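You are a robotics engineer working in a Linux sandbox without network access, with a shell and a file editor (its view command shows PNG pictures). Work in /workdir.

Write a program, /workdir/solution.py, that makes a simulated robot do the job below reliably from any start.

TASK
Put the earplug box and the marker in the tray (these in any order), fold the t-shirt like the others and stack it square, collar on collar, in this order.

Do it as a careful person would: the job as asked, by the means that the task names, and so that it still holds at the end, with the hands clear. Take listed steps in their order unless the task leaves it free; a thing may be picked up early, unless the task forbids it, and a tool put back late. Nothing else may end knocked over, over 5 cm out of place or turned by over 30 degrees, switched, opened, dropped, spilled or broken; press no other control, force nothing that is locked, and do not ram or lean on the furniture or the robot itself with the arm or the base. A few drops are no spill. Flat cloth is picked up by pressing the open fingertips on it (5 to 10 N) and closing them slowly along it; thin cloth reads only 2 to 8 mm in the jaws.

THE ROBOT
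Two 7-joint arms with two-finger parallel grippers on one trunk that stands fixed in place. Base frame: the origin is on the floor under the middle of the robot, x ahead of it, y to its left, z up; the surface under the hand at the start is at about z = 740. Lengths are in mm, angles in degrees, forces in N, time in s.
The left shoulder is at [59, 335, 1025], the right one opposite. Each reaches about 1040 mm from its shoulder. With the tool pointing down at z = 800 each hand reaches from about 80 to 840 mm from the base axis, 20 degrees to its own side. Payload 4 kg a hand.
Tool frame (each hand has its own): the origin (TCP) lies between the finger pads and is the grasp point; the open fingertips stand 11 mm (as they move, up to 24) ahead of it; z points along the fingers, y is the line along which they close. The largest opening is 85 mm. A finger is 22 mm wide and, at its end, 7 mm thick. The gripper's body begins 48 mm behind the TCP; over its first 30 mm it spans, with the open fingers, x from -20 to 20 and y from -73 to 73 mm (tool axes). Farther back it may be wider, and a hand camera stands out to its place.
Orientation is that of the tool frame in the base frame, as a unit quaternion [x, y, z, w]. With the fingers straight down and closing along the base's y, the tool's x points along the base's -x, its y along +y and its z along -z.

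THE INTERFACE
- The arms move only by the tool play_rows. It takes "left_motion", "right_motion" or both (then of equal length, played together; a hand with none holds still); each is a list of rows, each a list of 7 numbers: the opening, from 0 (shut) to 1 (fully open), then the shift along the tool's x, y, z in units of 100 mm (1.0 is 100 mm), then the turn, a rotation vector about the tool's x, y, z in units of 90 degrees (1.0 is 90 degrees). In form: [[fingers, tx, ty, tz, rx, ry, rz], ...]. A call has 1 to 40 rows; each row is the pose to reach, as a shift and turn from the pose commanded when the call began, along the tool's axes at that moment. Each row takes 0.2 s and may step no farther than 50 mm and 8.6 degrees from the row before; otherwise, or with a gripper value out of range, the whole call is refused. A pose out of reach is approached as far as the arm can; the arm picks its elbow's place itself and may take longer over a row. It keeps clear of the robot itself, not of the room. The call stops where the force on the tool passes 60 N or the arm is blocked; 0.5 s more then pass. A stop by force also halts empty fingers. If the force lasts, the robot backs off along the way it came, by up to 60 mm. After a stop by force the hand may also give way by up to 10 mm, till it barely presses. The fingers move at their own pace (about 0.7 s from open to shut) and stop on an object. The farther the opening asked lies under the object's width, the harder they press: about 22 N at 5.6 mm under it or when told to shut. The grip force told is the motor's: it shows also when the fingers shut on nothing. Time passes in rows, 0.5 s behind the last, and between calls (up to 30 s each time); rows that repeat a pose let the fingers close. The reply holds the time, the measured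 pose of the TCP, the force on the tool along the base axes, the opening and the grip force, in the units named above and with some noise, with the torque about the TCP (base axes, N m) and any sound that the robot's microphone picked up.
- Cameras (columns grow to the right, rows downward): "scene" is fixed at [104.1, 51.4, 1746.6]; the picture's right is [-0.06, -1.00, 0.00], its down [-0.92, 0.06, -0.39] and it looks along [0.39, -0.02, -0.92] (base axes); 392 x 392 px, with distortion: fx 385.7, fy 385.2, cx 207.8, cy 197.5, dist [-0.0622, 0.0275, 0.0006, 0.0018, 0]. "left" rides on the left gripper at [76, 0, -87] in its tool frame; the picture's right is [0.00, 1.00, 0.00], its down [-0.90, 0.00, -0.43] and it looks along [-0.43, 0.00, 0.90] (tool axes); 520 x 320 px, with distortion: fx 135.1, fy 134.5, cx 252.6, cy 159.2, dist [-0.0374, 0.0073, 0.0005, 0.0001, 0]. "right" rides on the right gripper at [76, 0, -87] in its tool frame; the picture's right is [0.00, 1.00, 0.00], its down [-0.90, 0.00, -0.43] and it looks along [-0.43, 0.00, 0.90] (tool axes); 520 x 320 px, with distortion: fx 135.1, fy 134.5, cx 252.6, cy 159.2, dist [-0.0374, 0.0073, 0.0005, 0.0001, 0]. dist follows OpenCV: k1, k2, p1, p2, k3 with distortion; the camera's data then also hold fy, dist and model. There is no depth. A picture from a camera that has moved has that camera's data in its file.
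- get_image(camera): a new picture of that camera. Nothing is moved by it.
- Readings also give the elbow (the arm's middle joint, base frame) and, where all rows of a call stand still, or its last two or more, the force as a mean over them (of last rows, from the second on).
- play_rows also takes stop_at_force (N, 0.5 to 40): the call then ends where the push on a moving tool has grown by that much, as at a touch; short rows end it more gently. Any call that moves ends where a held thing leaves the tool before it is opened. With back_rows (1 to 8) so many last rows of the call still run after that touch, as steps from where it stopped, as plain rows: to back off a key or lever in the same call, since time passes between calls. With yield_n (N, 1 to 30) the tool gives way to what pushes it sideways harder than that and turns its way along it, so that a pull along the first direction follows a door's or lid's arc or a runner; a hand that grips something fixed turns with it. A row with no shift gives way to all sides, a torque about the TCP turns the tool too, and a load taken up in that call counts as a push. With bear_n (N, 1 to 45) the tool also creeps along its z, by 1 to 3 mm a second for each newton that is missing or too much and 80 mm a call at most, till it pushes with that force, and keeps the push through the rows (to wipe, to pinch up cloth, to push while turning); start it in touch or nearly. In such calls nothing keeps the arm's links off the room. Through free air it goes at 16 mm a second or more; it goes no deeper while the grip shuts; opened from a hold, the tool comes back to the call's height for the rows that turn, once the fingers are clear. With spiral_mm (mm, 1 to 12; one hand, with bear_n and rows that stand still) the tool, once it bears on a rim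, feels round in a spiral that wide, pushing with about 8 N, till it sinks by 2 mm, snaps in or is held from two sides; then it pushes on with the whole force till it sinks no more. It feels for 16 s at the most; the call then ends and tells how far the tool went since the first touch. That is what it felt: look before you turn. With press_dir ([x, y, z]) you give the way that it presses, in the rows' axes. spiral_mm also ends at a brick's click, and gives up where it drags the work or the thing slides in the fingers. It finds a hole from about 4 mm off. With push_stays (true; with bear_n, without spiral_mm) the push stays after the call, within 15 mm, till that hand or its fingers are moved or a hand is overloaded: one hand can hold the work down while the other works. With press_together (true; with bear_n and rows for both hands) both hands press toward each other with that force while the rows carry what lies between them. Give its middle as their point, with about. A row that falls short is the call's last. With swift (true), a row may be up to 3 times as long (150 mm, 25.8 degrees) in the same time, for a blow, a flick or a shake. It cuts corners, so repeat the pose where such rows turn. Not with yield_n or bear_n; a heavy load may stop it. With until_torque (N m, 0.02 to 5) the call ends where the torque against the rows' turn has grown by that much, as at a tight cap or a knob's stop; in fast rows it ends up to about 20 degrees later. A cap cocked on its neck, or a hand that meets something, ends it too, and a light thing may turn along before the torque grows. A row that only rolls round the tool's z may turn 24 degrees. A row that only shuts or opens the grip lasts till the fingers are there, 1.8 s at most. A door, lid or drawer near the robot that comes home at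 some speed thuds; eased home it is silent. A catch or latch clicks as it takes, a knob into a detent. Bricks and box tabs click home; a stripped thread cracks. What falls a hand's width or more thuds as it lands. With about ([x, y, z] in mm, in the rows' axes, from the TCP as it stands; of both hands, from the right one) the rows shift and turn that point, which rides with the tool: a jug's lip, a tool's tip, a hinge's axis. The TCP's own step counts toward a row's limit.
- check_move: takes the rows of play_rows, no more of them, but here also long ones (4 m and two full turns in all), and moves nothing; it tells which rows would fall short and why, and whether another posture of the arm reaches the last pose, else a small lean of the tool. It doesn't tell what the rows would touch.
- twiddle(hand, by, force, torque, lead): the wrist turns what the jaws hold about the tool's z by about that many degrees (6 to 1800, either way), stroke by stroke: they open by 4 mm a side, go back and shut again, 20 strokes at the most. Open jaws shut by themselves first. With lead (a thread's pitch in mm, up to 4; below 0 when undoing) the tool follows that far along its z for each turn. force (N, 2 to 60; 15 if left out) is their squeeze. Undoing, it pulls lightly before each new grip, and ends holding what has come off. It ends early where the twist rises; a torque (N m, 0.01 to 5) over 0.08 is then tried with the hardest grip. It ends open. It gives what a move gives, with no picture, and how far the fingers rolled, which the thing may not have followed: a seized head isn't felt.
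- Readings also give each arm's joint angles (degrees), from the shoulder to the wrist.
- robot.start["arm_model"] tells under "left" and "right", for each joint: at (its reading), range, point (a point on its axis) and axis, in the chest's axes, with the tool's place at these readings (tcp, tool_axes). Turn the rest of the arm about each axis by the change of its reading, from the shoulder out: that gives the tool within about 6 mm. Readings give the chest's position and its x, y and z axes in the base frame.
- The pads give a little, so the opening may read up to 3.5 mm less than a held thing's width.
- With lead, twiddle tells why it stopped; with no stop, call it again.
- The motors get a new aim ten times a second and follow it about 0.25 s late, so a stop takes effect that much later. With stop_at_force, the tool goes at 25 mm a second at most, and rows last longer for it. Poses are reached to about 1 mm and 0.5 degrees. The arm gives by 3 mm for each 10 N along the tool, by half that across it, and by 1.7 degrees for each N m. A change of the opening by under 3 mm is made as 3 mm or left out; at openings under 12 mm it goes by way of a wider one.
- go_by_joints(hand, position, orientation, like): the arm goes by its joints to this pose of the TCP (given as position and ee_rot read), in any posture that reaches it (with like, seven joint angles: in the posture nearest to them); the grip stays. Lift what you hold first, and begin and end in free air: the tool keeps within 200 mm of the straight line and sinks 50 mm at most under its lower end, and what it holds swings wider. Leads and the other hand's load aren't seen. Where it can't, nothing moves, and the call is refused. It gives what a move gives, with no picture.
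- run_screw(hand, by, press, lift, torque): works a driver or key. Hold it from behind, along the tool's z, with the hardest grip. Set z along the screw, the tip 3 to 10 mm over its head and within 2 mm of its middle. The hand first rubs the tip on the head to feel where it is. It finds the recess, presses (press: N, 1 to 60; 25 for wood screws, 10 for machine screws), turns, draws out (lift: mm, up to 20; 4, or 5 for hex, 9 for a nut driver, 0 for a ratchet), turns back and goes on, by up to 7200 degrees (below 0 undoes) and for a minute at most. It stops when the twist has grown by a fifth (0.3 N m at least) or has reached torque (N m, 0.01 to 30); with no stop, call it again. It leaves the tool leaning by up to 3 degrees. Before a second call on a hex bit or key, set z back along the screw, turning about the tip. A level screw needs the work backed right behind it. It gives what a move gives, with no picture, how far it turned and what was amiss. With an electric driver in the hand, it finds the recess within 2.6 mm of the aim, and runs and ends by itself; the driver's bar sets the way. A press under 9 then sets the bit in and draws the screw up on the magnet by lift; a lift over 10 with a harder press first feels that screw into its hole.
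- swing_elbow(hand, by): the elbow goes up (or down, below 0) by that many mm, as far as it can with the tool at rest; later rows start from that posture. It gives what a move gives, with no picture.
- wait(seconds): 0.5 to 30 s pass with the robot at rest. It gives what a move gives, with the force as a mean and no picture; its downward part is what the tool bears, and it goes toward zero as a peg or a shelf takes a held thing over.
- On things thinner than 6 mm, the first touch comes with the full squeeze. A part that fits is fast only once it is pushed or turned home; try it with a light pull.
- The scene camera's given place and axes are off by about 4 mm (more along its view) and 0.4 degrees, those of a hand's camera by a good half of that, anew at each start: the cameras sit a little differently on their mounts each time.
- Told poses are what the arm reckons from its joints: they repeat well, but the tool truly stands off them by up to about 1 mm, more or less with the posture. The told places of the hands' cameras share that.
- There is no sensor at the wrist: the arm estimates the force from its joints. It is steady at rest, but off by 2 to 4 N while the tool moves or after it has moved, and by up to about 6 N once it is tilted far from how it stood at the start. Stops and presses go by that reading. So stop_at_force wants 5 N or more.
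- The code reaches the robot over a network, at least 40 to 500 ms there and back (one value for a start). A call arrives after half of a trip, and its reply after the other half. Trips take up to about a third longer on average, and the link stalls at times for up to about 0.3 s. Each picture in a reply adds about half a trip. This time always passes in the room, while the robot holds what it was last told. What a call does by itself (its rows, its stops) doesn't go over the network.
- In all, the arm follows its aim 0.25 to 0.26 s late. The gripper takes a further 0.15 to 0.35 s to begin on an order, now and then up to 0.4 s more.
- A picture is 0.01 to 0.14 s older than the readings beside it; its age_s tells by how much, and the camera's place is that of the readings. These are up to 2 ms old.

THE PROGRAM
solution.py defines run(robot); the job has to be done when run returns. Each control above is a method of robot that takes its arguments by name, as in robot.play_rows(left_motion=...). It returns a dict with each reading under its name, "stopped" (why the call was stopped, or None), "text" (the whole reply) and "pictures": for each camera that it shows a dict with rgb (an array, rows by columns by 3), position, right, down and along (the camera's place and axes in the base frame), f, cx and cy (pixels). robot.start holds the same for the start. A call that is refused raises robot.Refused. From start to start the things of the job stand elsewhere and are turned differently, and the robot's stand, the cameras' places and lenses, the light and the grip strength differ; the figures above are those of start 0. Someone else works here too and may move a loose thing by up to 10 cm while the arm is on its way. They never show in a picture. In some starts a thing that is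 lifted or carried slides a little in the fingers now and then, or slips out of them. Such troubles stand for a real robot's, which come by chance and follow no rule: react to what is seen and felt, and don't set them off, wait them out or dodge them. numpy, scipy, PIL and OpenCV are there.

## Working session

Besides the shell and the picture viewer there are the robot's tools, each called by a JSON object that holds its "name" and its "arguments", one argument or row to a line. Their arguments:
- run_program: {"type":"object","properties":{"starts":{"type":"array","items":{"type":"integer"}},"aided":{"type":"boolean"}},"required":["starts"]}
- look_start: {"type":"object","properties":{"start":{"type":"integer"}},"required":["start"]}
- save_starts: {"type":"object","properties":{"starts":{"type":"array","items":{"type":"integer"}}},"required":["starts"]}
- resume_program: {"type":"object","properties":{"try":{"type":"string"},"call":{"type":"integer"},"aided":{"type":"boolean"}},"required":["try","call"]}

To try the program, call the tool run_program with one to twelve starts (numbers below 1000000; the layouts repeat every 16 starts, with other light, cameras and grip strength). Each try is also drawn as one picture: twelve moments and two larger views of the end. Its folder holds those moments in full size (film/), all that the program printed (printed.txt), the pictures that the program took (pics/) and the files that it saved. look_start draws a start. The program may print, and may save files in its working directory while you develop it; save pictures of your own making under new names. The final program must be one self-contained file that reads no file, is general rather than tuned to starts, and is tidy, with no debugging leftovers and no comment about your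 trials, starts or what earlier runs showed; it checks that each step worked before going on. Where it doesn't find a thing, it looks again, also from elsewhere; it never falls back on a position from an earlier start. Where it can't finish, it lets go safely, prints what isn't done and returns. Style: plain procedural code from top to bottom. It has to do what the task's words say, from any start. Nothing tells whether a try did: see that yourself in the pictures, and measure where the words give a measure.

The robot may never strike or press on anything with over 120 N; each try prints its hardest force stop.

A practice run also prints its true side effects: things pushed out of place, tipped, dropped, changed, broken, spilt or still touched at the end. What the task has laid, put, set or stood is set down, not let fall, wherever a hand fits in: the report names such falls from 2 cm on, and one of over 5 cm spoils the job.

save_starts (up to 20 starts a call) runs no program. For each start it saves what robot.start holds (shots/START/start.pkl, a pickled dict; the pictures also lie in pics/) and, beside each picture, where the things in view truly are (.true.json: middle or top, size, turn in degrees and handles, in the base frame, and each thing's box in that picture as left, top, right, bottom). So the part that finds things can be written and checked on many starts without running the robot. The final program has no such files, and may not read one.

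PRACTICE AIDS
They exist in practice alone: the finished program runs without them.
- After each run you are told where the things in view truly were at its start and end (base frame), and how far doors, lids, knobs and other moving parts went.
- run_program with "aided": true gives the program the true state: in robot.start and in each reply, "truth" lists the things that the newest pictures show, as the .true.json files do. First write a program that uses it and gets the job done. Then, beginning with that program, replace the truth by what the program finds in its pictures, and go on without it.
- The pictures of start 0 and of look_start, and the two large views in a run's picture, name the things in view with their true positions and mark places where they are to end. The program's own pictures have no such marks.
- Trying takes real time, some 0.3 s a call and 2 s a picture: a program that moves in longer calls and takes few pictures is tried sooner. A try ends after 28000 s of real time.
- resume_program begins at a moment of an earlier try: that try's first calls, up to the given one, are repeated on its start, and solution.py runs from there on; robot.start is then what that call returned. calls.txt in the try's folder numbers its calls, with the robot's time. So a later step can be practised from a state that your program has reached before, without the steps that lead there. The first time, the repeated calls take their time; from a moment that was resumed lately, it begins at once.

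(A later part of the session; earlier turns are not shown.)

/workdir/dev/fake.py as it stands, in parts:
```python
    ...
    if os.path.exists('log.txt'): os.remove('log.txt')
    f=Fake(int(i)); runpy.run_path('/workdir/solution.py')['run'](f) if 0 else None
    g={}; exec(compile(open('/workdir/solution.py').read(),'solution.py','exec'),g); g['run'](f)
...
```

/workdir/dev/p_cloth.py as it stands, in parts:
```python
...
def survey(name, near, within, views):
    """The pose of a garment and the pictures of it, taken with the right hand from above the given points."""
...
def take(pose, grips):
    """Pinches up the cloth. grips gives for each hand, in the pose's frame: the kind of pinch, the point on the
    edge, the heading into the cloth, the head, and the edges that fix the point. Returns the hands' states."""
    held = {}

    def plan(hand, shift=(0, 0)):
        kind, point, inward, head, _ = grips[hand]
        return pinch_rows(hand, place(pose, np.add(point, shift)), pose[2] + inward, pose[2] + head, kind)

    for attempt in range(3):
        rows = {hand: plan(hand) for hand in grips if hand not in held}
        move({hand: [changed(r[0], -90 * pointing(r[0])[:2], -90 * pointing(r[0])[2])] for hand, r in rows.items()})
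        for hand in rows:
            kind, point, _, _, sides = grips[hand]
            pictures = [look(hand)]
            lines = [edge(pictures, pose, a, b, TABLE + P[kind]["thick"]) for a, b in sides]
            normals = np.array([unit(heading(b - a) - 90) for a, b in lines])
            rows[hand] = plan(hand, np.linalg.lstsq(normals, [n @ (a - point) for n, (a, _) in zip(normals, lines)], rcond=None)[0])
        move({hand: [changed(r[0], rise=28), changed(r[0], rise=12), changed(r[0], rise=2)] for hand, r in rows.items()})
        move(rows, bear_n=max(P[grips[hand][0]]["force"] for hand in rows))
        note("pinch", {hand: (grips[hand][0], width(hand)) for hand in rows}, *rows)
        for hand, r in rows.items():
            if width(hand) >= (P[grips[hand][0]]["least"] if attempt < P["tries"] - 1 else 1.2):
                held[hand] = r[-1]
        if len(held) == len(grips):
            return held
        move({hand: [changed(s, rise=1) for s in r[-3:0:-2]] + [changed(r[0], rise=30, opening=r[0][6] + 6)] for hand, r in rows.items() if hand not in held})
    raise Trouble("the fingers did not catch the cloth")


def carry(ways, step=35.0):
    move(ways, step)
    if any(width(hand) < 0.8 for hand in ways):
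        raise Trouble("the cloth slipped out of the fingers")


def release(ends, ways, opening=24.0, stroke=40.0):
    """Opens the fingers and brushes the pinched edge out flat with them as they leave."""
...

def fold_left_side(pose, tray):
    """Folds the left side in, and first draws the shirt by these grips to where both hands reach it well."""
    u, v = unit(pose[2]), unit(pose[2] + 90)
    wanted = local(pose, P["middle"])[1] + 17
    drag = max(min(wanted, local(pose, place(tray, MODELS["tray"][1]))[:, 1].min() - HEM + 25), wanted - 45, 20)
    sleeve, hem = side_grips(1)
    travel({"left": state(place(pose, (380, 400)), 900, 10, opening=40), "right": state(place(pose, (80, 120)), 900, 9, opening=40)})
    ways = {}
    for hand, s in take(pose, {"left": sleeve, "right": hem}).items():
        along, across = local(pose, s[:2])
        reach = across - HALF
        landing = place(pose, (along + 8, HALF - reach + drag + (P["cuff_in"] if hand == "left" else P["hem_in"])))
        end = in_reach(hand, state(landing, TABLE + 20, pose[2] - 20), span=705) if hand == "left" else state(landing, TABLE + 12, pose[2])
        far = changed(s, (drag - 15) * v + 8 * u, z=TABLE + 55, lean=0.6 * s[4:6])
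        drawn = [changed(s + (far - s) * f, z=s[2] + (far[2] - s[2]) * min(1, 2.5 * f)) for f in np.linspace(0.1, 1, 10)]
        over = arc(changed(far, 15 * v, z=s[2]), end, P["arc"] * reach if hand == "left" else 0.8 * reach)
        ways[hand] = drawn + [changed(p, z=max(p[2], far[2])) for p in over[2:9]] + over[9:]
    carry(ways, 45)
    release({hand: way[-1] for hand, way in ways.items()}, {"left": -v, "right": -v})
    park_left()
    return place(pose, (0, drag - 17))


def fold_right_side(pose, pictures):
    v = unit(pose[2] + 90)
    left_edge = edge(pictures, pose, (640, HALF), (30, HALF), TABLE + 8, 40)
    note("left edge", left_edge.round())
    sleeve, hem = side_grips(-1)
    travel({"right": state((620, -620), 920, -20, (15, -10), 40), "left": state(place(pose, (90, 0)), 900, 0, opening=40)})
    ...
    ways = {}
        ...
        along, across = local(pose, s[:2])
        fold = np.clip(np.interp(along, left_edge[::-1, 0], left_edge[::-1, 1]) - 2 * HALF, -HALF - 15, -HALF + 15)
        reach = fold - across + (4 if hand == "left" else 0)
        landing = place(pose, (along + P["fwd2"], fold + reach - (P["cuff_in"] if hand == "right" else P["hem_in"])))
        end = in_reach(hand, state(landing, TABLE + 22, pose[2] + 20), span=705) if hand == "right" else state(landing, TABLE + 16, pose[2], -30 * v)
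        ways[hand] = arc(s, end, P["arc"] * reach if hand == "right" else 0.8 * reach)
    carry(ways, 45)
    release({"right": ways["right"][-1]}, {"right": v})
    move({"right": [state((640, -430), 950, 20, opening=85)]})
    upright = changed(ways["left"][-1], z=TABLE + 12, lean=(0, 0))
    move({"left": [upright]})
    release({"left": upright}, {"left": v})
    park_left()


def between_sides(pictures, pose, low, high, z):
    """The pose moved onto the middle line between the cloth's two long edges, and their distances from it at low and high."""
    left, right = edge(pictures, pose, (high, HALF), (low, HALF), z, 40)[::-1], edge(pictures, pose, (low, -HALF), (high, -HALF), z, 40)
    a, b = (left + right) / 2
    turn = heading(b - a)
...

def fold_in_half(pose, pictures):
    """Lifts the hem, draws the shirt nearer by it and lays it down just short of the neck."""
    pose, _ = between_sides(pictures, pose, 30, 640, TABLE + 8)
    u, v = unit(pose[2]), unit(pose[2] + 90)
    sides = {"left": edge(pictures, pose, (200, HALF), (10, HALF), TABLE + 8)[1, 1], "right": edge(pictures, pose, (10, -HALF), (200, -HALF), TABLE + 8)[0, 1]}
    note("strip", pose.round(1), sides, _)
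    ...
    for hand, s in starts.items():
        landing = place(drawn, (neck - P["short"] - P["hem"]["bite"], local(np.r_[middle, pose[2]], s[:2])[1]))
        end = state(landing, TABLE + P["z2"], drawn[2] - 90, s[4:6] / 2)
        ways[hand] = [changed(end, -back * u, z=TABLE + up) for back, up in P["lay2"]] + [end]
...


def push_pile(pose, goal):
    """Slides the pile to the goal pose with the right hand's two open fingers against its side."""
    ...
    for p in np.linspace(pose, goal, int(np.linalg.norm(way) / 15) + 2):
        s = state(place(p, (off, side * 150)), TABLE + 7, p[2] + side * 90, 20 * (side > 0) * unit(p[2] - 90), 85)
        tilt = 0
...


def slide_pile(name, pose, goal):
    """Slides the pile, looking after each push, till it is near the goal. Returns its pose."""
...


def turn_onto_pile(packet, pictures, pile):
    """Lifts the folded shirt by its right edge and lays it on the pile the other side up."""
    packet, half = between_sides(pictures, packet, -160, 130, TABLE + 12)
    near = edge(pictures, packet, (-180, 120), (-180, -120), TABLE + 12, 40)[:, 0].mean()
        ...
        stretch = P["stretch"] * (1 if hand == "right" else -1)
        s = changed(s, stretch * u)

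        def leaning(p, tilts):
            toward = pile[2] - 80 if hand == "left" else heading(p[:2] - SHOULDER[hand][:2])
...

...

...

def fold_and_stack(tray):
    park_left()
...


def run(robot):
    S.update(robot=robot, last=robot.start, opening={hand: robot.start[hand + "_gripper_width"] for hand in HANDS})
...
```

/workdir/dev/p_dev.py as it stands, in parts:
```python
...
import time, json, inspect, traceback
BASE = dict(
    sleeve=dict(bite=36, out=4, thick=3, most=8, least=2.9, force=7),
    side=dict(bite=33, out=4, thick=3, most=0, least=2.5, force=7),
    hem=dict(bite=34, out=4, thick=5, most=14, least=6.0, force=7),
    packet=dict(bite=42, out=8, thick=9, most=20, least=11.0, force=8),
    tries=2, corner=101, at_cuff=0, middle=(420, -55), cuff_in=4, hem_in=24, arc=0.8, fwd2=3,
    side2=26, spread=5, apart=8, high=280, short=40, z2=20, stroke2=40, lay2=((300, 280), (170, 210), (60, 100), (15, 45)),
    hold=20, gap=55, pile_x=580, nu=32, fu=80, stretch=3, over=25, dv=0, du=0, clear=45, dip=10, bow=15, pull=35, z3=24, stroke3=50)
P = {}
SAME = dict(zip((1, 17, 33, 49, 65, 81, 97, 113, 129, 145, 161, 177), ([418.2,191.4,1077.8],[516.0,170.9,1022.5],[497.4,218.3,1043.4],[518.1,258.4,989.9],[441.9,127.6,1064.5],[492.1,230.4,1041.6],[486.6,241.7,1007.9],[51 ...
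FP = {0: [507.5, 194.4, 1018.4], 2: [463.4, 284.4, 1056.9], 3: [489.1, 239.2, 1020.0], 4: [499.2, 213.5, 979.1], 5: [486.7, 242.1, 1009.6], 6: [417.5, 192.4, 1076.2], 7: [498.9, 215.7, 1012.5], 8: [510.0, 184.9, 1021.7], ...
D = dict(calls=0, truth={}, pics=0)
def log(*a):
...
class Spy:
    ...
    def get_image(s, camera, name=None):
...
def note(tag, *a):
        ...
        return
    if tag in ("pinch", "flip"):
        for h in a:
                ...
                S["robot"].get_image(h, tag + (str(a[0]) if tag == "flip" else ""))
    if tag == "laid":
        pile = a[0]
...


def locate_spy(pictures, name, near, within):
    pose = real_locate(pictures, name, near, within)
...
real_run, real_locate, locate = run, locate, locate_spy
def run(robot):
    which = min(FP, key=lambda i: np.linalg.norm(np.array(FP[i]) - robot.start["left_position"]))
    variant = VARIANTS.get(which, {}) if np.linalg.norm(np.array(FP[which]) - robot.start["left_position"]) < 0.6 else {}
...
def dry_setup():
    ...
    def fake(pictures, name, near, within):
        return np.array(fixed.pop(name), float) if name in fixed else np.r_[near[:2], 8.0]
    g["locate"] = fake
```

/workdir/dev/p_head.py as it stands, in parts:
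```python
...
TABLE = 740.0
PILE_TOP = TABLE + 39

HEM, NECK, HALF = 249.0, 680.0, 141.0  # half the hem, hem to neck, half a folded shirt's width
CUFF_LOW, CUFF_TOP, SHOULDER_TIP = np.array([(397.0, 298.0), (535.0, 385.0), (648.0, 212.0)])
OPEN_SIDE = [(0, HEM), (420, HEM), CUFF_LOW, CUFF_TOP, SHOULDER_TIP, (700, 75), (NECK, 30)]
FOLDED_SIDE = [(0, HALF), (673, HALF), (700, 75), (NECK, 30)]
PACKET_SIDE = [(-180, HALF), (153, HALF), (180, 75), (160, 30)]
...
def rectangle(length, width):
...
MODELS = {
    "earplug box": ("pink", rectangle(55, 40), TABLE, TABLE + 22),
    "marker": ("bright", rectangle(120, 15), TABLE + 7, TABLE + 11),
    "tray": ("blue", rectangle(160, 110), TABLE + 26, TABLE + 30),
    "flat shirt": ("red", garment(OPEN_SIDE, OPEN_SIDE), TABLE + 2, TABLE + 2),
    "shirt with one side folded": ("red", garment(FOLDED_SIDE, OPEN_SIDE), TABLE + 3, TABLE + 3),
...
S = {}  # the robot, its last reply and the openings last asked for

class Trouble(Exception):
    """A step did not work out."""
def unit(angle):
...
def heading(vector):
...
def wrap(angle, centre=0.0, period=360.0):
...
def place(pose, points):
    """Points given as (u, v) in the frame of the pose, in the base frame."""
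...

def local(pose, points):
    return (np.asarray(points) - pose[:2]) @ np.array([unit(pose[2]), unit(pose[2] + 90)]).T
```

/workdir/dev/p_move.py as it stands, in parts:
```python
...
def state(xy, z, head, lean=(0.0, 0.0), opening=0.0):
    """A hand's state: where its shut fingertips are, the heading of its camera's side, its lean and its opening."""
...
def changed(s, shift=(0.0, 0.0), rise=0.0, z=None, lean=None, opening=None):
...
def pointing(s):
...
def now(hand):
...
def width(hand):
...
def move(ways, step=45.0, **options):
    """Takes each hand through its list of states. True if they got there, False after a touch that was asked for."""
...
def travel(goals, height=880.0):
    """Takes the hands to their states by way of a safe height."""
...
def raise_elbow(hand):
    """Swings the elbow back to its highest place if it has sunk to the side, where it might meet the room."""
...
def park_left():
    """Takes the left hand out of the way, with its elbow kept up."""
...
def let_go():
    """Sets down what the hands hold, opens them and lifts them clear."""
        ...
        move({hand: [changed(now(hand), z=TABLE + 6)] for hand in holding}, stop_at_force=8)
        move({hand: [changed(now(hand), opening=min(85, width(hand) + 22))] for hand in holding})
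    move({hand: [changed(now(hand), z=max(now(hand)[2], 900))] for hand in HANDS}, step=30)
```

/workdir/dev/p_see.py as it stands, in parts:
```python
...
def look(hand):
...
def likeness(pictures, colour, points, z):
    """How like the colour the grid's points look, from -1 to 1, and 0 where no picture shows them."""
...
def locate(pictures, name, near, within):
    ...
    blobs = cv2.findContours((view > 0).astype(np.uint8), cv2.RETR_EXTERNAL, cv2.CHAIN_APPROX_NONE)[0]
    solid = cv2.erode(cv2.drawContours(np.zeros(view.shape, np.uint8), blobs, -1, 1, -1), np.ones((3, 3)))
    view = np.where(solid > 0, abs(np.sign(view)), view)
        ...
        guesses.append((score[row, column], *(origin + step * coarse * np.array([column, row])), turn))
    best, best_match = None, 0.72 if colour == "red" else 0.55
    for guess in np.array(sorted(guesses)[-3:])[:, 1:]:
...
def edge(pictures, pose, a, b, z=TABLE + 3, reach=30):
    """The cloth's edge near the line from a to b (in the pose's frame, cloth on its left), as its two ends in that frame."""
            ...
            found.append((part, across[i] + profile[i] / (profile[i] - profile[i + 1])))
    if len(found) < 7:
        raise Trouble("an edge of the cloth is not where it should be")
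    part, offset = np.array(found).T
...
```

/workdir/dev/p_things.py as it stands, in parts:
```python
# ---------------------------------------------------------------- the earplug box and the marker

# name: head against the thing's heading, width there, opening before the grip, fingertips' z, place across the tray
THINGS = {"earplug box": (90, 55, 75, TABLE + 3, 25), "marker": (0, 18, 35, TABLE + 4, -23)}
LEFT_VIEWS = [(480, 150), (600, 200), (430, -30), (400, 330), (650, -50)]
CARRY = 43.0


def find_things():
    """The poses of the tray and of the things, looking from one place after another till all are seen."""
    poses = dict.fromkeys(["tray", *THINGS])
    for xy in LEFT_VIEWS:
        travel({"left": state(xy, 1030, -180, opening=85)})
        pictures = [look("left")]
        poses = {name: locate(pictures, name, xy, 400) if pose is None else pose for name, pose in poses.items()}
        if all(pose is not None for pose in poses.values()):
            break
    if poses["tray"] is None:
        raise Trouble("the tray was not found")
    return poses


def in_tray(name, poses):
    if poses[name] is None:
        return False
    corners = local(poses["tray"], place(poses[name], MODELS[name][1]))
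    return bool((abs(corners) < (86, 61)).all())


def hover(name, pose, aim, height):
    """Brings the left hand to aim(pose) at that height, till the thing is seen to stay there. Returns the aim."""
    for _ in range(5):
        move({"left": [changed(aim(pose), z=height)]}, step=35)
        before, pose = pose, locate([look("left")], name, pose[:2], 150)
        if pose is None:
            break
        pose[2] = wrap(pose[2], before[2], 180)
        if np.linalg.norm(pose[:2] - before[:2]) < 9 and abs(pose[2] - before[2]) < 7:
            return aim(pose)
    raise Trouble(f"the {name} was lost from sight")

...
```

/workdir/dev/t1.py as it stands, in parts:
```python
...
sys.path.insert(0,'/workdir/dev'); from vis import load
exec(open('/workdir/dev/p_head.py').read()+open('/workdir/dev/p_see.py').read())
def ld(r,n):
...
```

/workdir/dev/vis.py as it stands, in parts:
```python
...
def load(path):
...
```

```bash
cd /workdir && python3 - <<'E'
p='dev/p_head.py'; s=open(p).read()
s=s.replace('''HEM, NECK, HALF = 249.0, 680.0, 141.0  # half the hem, hem to neck, half a folded shirt's width''','''HEM, NECK = 249.0, 680.0  # half the hem's width, and from the hem to the neck
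HALF, WAIST = 142.0, 131.0  # half the width with the sides folded in: at the shoulders, and at the hem, which ends hidden''')
s=s.replace("FOLDED_SIDE = [(0, HALF),","FOLDED_SIDE = [(0, WAIST),")
s=s.replace('''class Trouble''','''class Trouble''',1)
s=s.replace('''def local(pose, points):''','''def fold_line(along):
    return np.interp(along, (0, NECK), (P["waist"], HALF))


def local(pose, points):''')
open(p,'w').write(s)

p='dev/p_see.py'; s=open(p).read()
s=s.replace('''    solid = cv2.erode(''','''    if colour != "red":
        blobs = [cv2.convexHull(blob) for blob in blobs]
    solid = cv2.erode(''')
s=s.replace("best, best_match = None, 0.72 if colour","best, best_match = None, 0.85 if colour")
s=s.replace('''    if len(found) < 7:
        raise Trouble("an edge of the cloth is not where it should be")''','''    if len(found) < 7:
        raise Trouble("an edge of the cloth is not where it should be")''')
open(p,'w').write(s)

p='dev/p_move.py'; s=open(p).read()
s=s.replace("min(85, width(hand) + 22)","min(85, width(hand) + 12)")
open(p,'w').write(s)

open('dev/p_things.py','w').write('''# ---------------------------------------------------------------- the earplug box and the marker

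# name: its grips, the best first, each as (head against the thing's heading, width there, shift along the thing)
GRIPS = {"earplug box": [(90, 55, 0), (0, 40, 0)], "marker": [(0, 18, 0), (0, 18, 22), (0, 18, -22)]}
LEFT_VIEWS = [(480, 150), (600, 200), (430, -30), (400, 300), (650, -50)]
CARRY = 43.0  # how high a thing is carried


def find_things():
    """The poses of the tray and of the things, looking from one place after another till all are seen."""
    poses = dict.fromkeys(["tray", *GRIPS])
    for xy in LEFT_VIEWS:
        travel({"left": state(xy, 1030, -180, opening=85)})
        raise_elbow("left")
        pictures = [look("left")]
        poses = {name: locate(pictures, name, xy, 400) if pose is None else pose for name, pose in poses.items()}
        if all(pose is not None for pose in poses.values()):
            break
    if poses["tray"] is None:
        raise Trouble("the tray was not found")
    return poses, pictures


def in_tray(name, poses):
    if poses[name] is None:
        return False
    return bool((abs(local(poses["tray"], place(poses[name], MODELS[name][1]))) < (82, 57)).all())


def finger_marks(pose, grip):
    """The corners of the two open fingers' ends, for a grip on a thing at that pose."""
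    turn, size, shift = grip
    return place(np.r_[place(pose, (shift, 0)), pose[2] + turn], np.vstack([rectangle(22, size + 18), rectangle(22, size + 36), rectangle(0, size + 36)]))


def room_for(name, grip, poses):
    """How far the open fingers stay from the tray's wall and from the other thing."""
    gaps = []
    for other, pose in poses.items():
        if other != name and pose is not None:
            outline = place(pose, MODELS[other][1]).astype(np.float32)
            inside = np.array([cv2.pointPolygonTest(outline, tuple(mark), True) for mark in finger_marks(poses[name], grip).tolist()])
            gaps.append(inside.min() if other == "tray" and inside.mean() > 0 else -inside.max())
    return min(gaps)


def hover(name, pose, aim, height):
    """Brings the left hand to aim(pose) at that height, till the thing is seen to stay there. Returns its pose."""
    for _ in range(5):
        move({"left": [changed(aim(pose), z=height)]}, step=35)
        before, pose = pose, locate([look("left")], name, pose[:2], 150)
        if pose is None:
            break
        pose[2] = wrap(pose[2], before[2], 180)
        if np.linalg.norm(pose[:2] - before[:2]) < 9 and abs(pose[2] - before[2]) < 7:
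            return pose
    raise Trouble(f"the {name} was lost from sight")


def put_in_tray(name, poses, pictures, attempt):
    grips = sorted(GRIPS[name], key=lambda grip: -min(room_for(name, grip, poses), 7))
    turn, size, shift = grip = grips[attempt // 2 % len(grips)]
    thing, tray = poses[name].copy(), poses["tray"].copy()
    thing[2], tray[2] = (wrap(pose[2] + turn, -110, 180) - turn for pose in (thing, tray))
    shift *= np.cos(np.radians(thing[2] - poses[name][2]))
    raised = (abs(local(tray, thing[:2])) < (80, 55)).all() or likeness(pictures, "red", finger_marks(poses[name], grip)[None, :4], TABLE).max() > 0
    z = TABLE + 3.5 + 4 * raised
    across = 24 if turn else 19 if name == "earplug box" else -22
    for other in GRIPS:
        if other != name and in_tray(other, poses):
            taken = local(tray, place(poses[other], MODELS[other][1]))[:, 1]
            across = (taken.min() - 50) / 2 if taken.mean() > 0 else (taken.max() + 50) / 2

    def over_thing(pose):
        return state(place(pose, (shift, 0)), z, pose[2] + turn, opening=size + 18)

    def over_tray(pose):
        return state(place(pose, (shift, across)), z + 5, pose[2] + turn)

    travel({"left": changed(over_thing(thing), z=880)})
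    spot = over_thing(hover(name, thing, over_thing, 815))
    move({"left": [changed(spot, z=785)]})
    if not move({"left": [spot]}, stop_at_force=8) and now("left")[2] > z + 4:
        raise Trouble(f"the fingers came down on something beside the {name}")
    move({"left": [changed(spot, opening=0)]})
    move({"left": [changed(spot, rise=CARRY, opening=0)]}, step=20)
    if width("left") < 0.6 * size:
        raise Trouble(f"the {name} is not in the hand")
    spot = over_tray(hover("tray", tray, over_tray, z + CARRY))
    move({"left": [changed(spot, rise=CARRY - 5)]})
    if width("left") < 0.6 * size:
        raise Trouble(f"the {name} slipped out of the hand")
    move({"left": [spot]}, stop_at_force=7)
    move({"left": [changed(now("left"), opening=width("left") + 9)]})
    move({"left": [changed(now("left"), z=850)]}, step=30)


def fill_tray():
    """Returns the tray's pose and the names of the things that are not in it."""
    attempts = dict.fromkeys(GRIPS, 0)
    while True:
        poses, pictures = find_things()
        missing = [name for name in GRIPS if not in_tray(name, poses)]
        left_to_try = [name for name in missing if poses[name] is not None and attempts[name] < 6]
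        if not left_to_try:
            return poses["tray"], missing
        name = min(left_to_try, key=lambda name: attempts[name] // 2)
        try:
            put_in_tray(name, poses, pictures, attempts[name])
        except Trouble as trouble:
            print(f"Trying again: {trouble}.")
            let_go()
        attempts[name] += 1


''')

p='dev/p_cloth.py'; s=open(p).read()
old=s[s.index("    for attempt in range(3):\n        rows = {hand: plan(hand)"):s.index("def carry(")]
new='''    def shift_seen(hand):
        kind, point, inward, _, sides = grips[hand]
        pictures = [look(hand)]
        try:
            lines = [edge(pictures, pose, a, b, TABLE + P[kind]["thick"]) for a, b in sides]
        except Trouble:
            note("no edge", hand)
            if likeness(pictures, "red", place(pose, [[point + 30 * unit(inward)]]), TABLE + P[kind]["thick"]).min() < 0:
                raise
            return 0, 0
        normals = np.array([unit(heading(b - a) - 90) for a, b in lines])
        return np.linalg.lstsq(normals, [n @ (a - point) for n, (a, _) in zip(normals, lines)], rcond=None)[0]

    for attempt in range(3):
        rows = {hand: plan(hand) for hand in grips if hand not in held}
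        move({hand: [changed(r[0], -90 * pointing(r[0])[:2], -90 * pointing(r[0])[2])] for hand, r in rows.items()})
        shifts = {hand: shift_seen(hand) for hand in rows}
        rows = {hand: plan(hand, shift) for hand, shift in shifts.items()}
        move({hand: [changed(r[0], rise=28), changed(r[0], rise=12), changed(r[0], rise=2)] for hand, r in rows.items()})
        move(rows, bear_n=7)
        note("pinch", {hand: (grips[hand][0], width(hand), np.round(shifts[hand]).tolist()) for hand in rows}, *rows)
        held.update({hand: r[-1] for hand, r in rows.items() if width(hand) >= (P[grips[hand][0]]["least"] if attempt == 0 else 1.2)})
        if len(held) == len(grips):
            return held
        move({hand: [changed(s, rise=1) for s in r[-3:0:-2]] + [changed(r[0], rise=30, opening=r[0][6] + 6)] for hand, r in rows.items() if hand not in held})
    raise Trouble("the fingers did not catch the cloth")


'''
s=s.replace(old,new)
s=s.replace('''def fold_left_side(pose, tray):
    """Folds the left side in, and first draws the shirt by these grips to where both hands reach it well."""
''','''def fold_left_side(tray):
    """Folds the left side in, and first draws the shirt by these grips to where both hands reach it well."""
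    pose, _ = survey("flat shirt", (350, -250), 300, [(660, -400), (610, -100)])
    if abs(pose[2]) > 35:
        raise Trouble("the t-shirt lies at too great an angle for the arms")
''')
s=s.replace('''        reach = across - HALF
        landing = place(pose, (along + 8, HALF - reach + drag''','''        reach = across - fold_line(along)
        landing = place(pose, (along + 8, across - 2 * reach + drag''')
s=s.replace("state(landing, TABLE + 20, pose[2] - 20)",'state(landing, TABLE + P["z1"] - 2, pose[2] - 20)')
s=s.replace("state(landing, TABLE + 22, pose[2] + 20)",'state(landing, TABLE + P["z1"], pose[2] + 20)')
s=s.replace('''{"left": -v, "right": -v})
    park_left()
    return place(pose, (0, drag - 17))''','''{"left": -v, "right": -v}, stroke=P["stroke1"])
    park_left()
    return np.r_[place(pose, (0, drag - 17)), pose[2]]''')
s=s.replace('''def fold_right_side(pose, pictures):
    v = unit(pose[2] + 90)
    left_edge = edge(pictures, pose, (640, HALF), (30, HALF), TABLE + 8, 40)''','''def fold_right_side(near):
    pose, pictures = survey("shirt with one side folded", near[:2], 150, [place(near, (340, -40)), place(near, (340, -230))])
    v = unit(pose[2] + 90)
    left_edge = edge(pictures, pose, (640, HALF), (30, WAIST), TABLE + 8, 40)''')
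s=s.replace('''        fold = np.clip(np.interp(along, left_edge[::-1, 0], left_edge[::-1, 1]) - 2 * HALF, -HALF - 15, -HALF + 15)''','''        fold = np.clip(np.interp(along, *left_edge[::-1].T) - fold_line(along), -8, 8) - fold_line(along)''')
s=s.replace('''    release({"right": ways["right"][-1]}, {"right": v})''','''    release({"right": ways["right"][-1]}, {"right": v}, stroke=P["stroke1"])''')
s=s.replace('''    release({"left": upright}, {"left": v})
    park_left()
''','''    release({"left": upright}, {"left": v})
    park_left()
    return pose
''')
s=s.replace('''def fold_in_half(pose, pictures):
    """Lifts the hem, draws the shirt nearer by it and lays it down just short of the neck."""
''','''def fold_in_half(near):
    """Lifts the hem, draws the shirt nearer by it and lays it down just short of the neck."""
    pose, pictures = survey("shirt with both sides folded", near[:2], 150, [place(near, (340, -10))])
''')
s=s.replace("(200, HALF), (10, HALF)","(200, WAIST), (10, WAIST)").replace("(10, -HALF), (200, -HALF)","(10, -WAIST), (200, -WAIST)")
s=s.replace("s[:2])[1]))\n        end = state(landing, TABLE + P[\"z2\"]","s[:2])[1] + P[\"dv2\"]))\n        end = state(landing, TABLE + P[\"z2\"]")
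s=s.replace('''        s = state(place(p, (off, side * 150)), TABLE + 7, p[2] + side * 90,''','''        s = state(place(p, (off, side * 150 + (-3 if side > 0 else -3))), TABLE + 7, p[2] + side * 92,''')
old=s[s.index("def slide_pile("):s.index("def turn_onto_pile(")]
new='''def slide_pile(name, pose, goal, bias=np.zeros(3)):
    """Slides the pile in stages, looking after each, till it is at the goal. bias is how the named shape lies on it."""
    for _ in range(6):
        way = local(pose, goal[:2])
        if abs(way[1]) < 14:
            return pose
        aim = goal
        if way[1] > 280:
            aim = np.r_[place(pose, (0, 110)), pose[2]]
        elif way[1] < -160:
            aim = np.r_[place(goal, (0, P["stage"])), goal[2]]
        push_pile(pose, aim)
        seen, _ = survey(name, aim[:2], 150, [aim[:2]])
        pose = np.r_[place(seen, bias[:2]), seen[2] + bias[2]]
        note("pushed", np.round(aim), np.round(pose))
    raise Trouble("the pile did not slide as it should")


'''
s=s.replace(old,new)
s=s.replace('''def turn_onto_pile(packet, pictures, pile):
    """Lifts the folded shirt by its right edge and lays it on the pile the other side up."""
''','''def turn_onto_pile(near, pile):
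    """Lifts the folded shirt by its right edge and lays it on the pile the other side up."""
    packet, pictures = survey("folded shirt", near[:2], 150, [near[:2]])
''')
s=s.replace('''        s = changed(s, stretch * u)
''','''        s = changed(s, stretch * u)
        last = half - bite + P["dv"] + P["skew"] * (0.5 if hand == "left" else -0.5)
''')
s=s.replace('''    move({"left": [upright]})
    release({"left": upright}, {"left": v}, 32, P["stroke3"])
    park_left()
''','''    move({"left": [upright]})
    release({"left": upright}, {"left": v}, 32, P["stroke3"])
    park_left()
    for along, across, way, up in P["smooth"]:
        note("unsmoothed", pile)
        s = state(place(pile, (along, across)), PILE_TOP + up, pile[2] + way - 90, opening=0)
        travel({"right": changed(s, rise=40)})
        move({"right": [s, changed(s, P["smooth_len"] * unit(pile[2] + way)), changed(s, (P["smooth_len"] + 10) * unit(pile[2] + way), 60)]}, step=25)
''')
old=s[s.index("def fold_and_stack("):s.index("def run(robot)")]
new='''def with_retries(step, *arguments):
    """Does a step, which begins with a look at the cloth; after trouble it lets go and begins again."""
    for _ in range(2):
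        try:
            return step(*arguments)
        except Trouble as trouble:
            print(f"Trying again: {trouble}.")
            let_go()
            move({"right": [state((620, -500), 980, 40, opening=85)]})
            park_left()
    return step(*arguments)


def fold_and_stack(tray):
    park_left()
    pose = with_retries(fold_left_side, tray)
    pose = with_retries(fold_right_side, pose)
    middle = with_retries(fold_in_half, pose)
    packet, _ = survey("folded shirt", middle, 150, [middle])
    home, _ = survey("pile", (650, -700), 250, [(600, -640)])
    note("home", home)
    beside = place(packet, (0, -HALF - P["gap"] - 138))
    pile = slide_pile("pile", home, np.r_[beside + (P["pile_x"] - beside[0]) * unit(packet[2]), packet[2]])
    with_retries(turn_onto_pile, packet, pile)
    stack, _ = survey("pile with the shirt", pile[:2], 150, [pile[:2]])
    note("laid", pile, stack)
    pile = slide_pile("pile with the shirt", pile, home, np.r_[local(stack, pile[:2]), pile[2] - stack[2]])
    note("end", home)


'''
s=s.replace(old,new)
open(p,'w').write(s)

p='dev/p_dev.py'; s=open(p).read()
old=s[s.index("BASE = dict("):s.index("P = {}")]
new='''BASE = dict(
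    sleeve=dict(bite=32, out=4, thick=3, most=8, least=2.0),
    side=dict(bite=33, out=4, thick=3, most=0, least=2.5),
    hem=dict(bite=34, out=6, thick=5, most=14, least=3.5),
    packet=dict(bite=42, out=10, thick=9, most=20, least=5.0),
    corner=101, at_cuff=0, middle=(420, -35), cuff_in=6, hem_in=4, arc=0.65, fwd2=3, waist=131, z1=22, stroke1=40,
    side2=26, spread=10, apart=8, high=280, short=40, z2=18, stroke2=50, dv2=4, lay2=((300, 280), (170, 210), (60, 100), (15, 45)),
    hold=20, gap=55, pile_x=580, stage=90, nu=32, fu=80, stretch=3, over=25, dv=0, du=9, skew=0, clear=45, dip=10, bow=15, pull=35, z3=16, stroke3=70, smooth=(), smooth_len=110)
'''
s=s.replace(old,new)
s=s.replace('''**SAME}''','''**SAME, **FINGERPRINTS}''').replace("P = {}\n","P = {}\nFINGERPRINTS = #FP#\n")
old=s[s.index('    if tag == "laid":'):s.index("def locate_spy")]
new='''    if tag == "unsmoothed":
        travel({"right": state(a[0][:2], 1040, 99, opening=85)})
        S["robot"].get_image("right", "unsmoothed")
    if tag == "laid":
        pile = a[0]
        S["robot"].get_image("right", "laid")
        move({"right": [state(place(pile, (0, 240)), 900, pile[2] + 90, opening=85), state(place(pile, (-20, 260)), 810, pile[2] + 90, 25 * unit(pile[2] - 90), opening=85)]})
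        S["robot"].get_image("right", "sideL")
    if tag in ("home", "pushed", "laid", "end"):
        log("   truth", [(D["truth"][k]["centre"][:2], D["truth"][k]["yaw"] + 90) for k in ("folded red t-shirt", "lower") if k in D["truth"]])


'''
s=s.replace(old,new)
s=s.replace('''if tag in ("pinch", "flip"):''','''if tag in ("pinch", "flip") and (tag == "pinch" or a[0] > 0):''')
s=s.replace('''        return np.array(fixed.pop(name), float) if name in fixed else np.r_[near[:2], 8.0]''','''        return np.array(fixed.pop(name), float) if name in fixed else np.r_[near[:2], 8.0]''')
open(p,'w').write(s)
E
cat > dev/build.sh <<'E'
#!/bin/bash
cd /workdir; cat dev/p_head.py dev/p_see.py dev/p_move.py dev/p_things.py dev/p_cloth.py dev/p_dev.py dev/$1.py > solution.py
python3 - <<'F'
import glob,pickle
fp={int(d.split('/')[1]):[float(a) for a in pickle.load(open(d,'rb'))['left_position']] for d in glob.glob('shots/*/start.pkl') if int(d.split('/')[1])>=200}
s=open('solution.py').read().replace('#FP#',repr(fp)); open('solution.py','w').write(s)
F
E
grep -n "near" dev/p_cloth.py | sed -n 1,40p
```

```text
3:def survey(name, near, within, views):
10:        pose = locate(pictures, name, near, within)
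19:    outer one sweeps over the table toward it, the hand leaning more as they near each other."""
136:def fold_right_side(near):
137:    pose, pictures = survey("shirt with one side folded", near[:2], 150, [place(near, (340, -40)), place(near, (340, -230))])
174:def fold_in_half(near):
175:    """Lifts the hem, draws the shirt nearer by it and lays it down just short of the neck."""
176:    pose, pictures = survey("shirt with both sides folded", near[:2], 150, [place(near, (340, -10))])
253:def turn_onto_pile(near, pile):
255:    packet, pictures = survey("folded shirt", near[:2], 150, [near[:2]])
257:    near = edge(pictures, packet, (-180, 120), (-180, -120), TABLE + 12, 40)[:, 0].mean()
259:    note("packet", packet.round(1), half, near, far)
261:    spots = {"left": near + P["nu"], "right": far - P["fu"]}
281:            return leaning(state(place(pile, (spots[hand] + stretch - (near + far) / 2 + P["du"], across)), PILE_TOP + up, pile[2]), tilts)
```

```bash
cd /workdir && python3 - <<'E'
p='dev/p_dev.py'; s=open(p).read()
s=s.replace('''[state(place(pile, (0, 240)), 900, pile[2] + 90, opening=85), state(place(pile, (-20, 260)), 810, pile[2] + 90, 25 * unit(pile[2] - 90), opening=85)]''','''[state(place(pile, (-100, 280)), 900, pile[2], opening=85), state(place(pile, (-100, 280)), 815, pile[2], 20 * unit(pile[2]), opening=85)]''')
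s=s.replace('''        S["robot"].get_image("right", "sideL")''','''        S["robot"].get_image("right", "sideL")
        move({"right": [changed(now("right"), z=900, lean=(0, 0))]})''')
open(p,'w').write(s)
E
cat > dev/v2.py <<'E'
DRY, PICTURES = 0, 1
VARIANTS = {
 200: {},
 201: dict(packet=dict(bite=30), z1=17, stroke1=50),
 202: dict(z3=12, arc=0.55),
 203: dict(packet=dict(bite=30, most=10), z3=12, at_cuff=30),
 204: dict(smooth=((0, 60, 90, 19), (-90, 0, 180, 19)), z1=17, stroke1=50, z2=14),
 205: dict(waist=124, at_cuff=30, z1=17, stroke1=50),
 206: dict(skew=14, arc=0.55, sleeve=dict(bite=26)),
 207: dict(stretch=9, sleeve=dict(bite=26), spread=5),
 208: dict(nu=18, fu=65, cuff_in=-2),
 210: dict(pull=10, over=12, cuff_in=14),
 211: dict(packet=dict(bite=34, most=0), hem=dict(most=0), sleeve=dict(most=0)),
 214: dict(bow=35, stretch=0, hem=dict(bite=30)),
}
E
dev/build.sh v_dry && python3 dev/fake.py 1 && dev/build.sh v2 && python3 - <<'E'
import json,glob,numpy as np
g={}; exec(open('/workdir/solution.py').read(),g)
for k in range(16):
    T={}
    for f in glob.glob(f'/workdir/shots/{k}/pics/*.true.json'):
        d=json.load(open(f)); d=d if isinstance(d,list) else [v for v in d.values() if isinstance(v,list)][0]
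        T.update({t['name']:t for t in d})
    poses={n:np.array([*T[n]['centre'][:2],T[n]['yaw']+(90 if n=='tray' else 0)]) for n in ('tray','earplug box','marker')}
    print(k,[[round(g['room_for'](n,gr,poses)) for gr in g['GRIPS'][n]] for n in g['GRIPS']],end='; ')
E
```

```text
Done.
1 247.00000000000009 
0 [[106, 114], [136, 143, 133]]; 1 [[28, 41], [75, 71, 59]]; 2 [[110, 84], [34, 29, 40]]; 3 [[14, 36], [51, 58, 44]]; 4 [[39, 50], [72, 94, 51]]; 5 [[66, 69], [78, 96, 62]]; 6 [[41, 8], [67, 89, 46]]; 7 [[35, 44], [88, 110, 66]]; 8 [[61, 71], [55, 66, 47]]; 9 [[30, 49], [106, 126, 87]]; 10 [[91, 87], [147, 168, 126]]; 11 [[3, 40], [72, 93, 50]]; 12 [[141, 125], [95, 98, 92]]; 13 [[14, 43], [135, 154, 117]]; 14 [[36, 56], [81, 80, 68]]; 15 [[46, 40], [97, 115, 80]]; 
```

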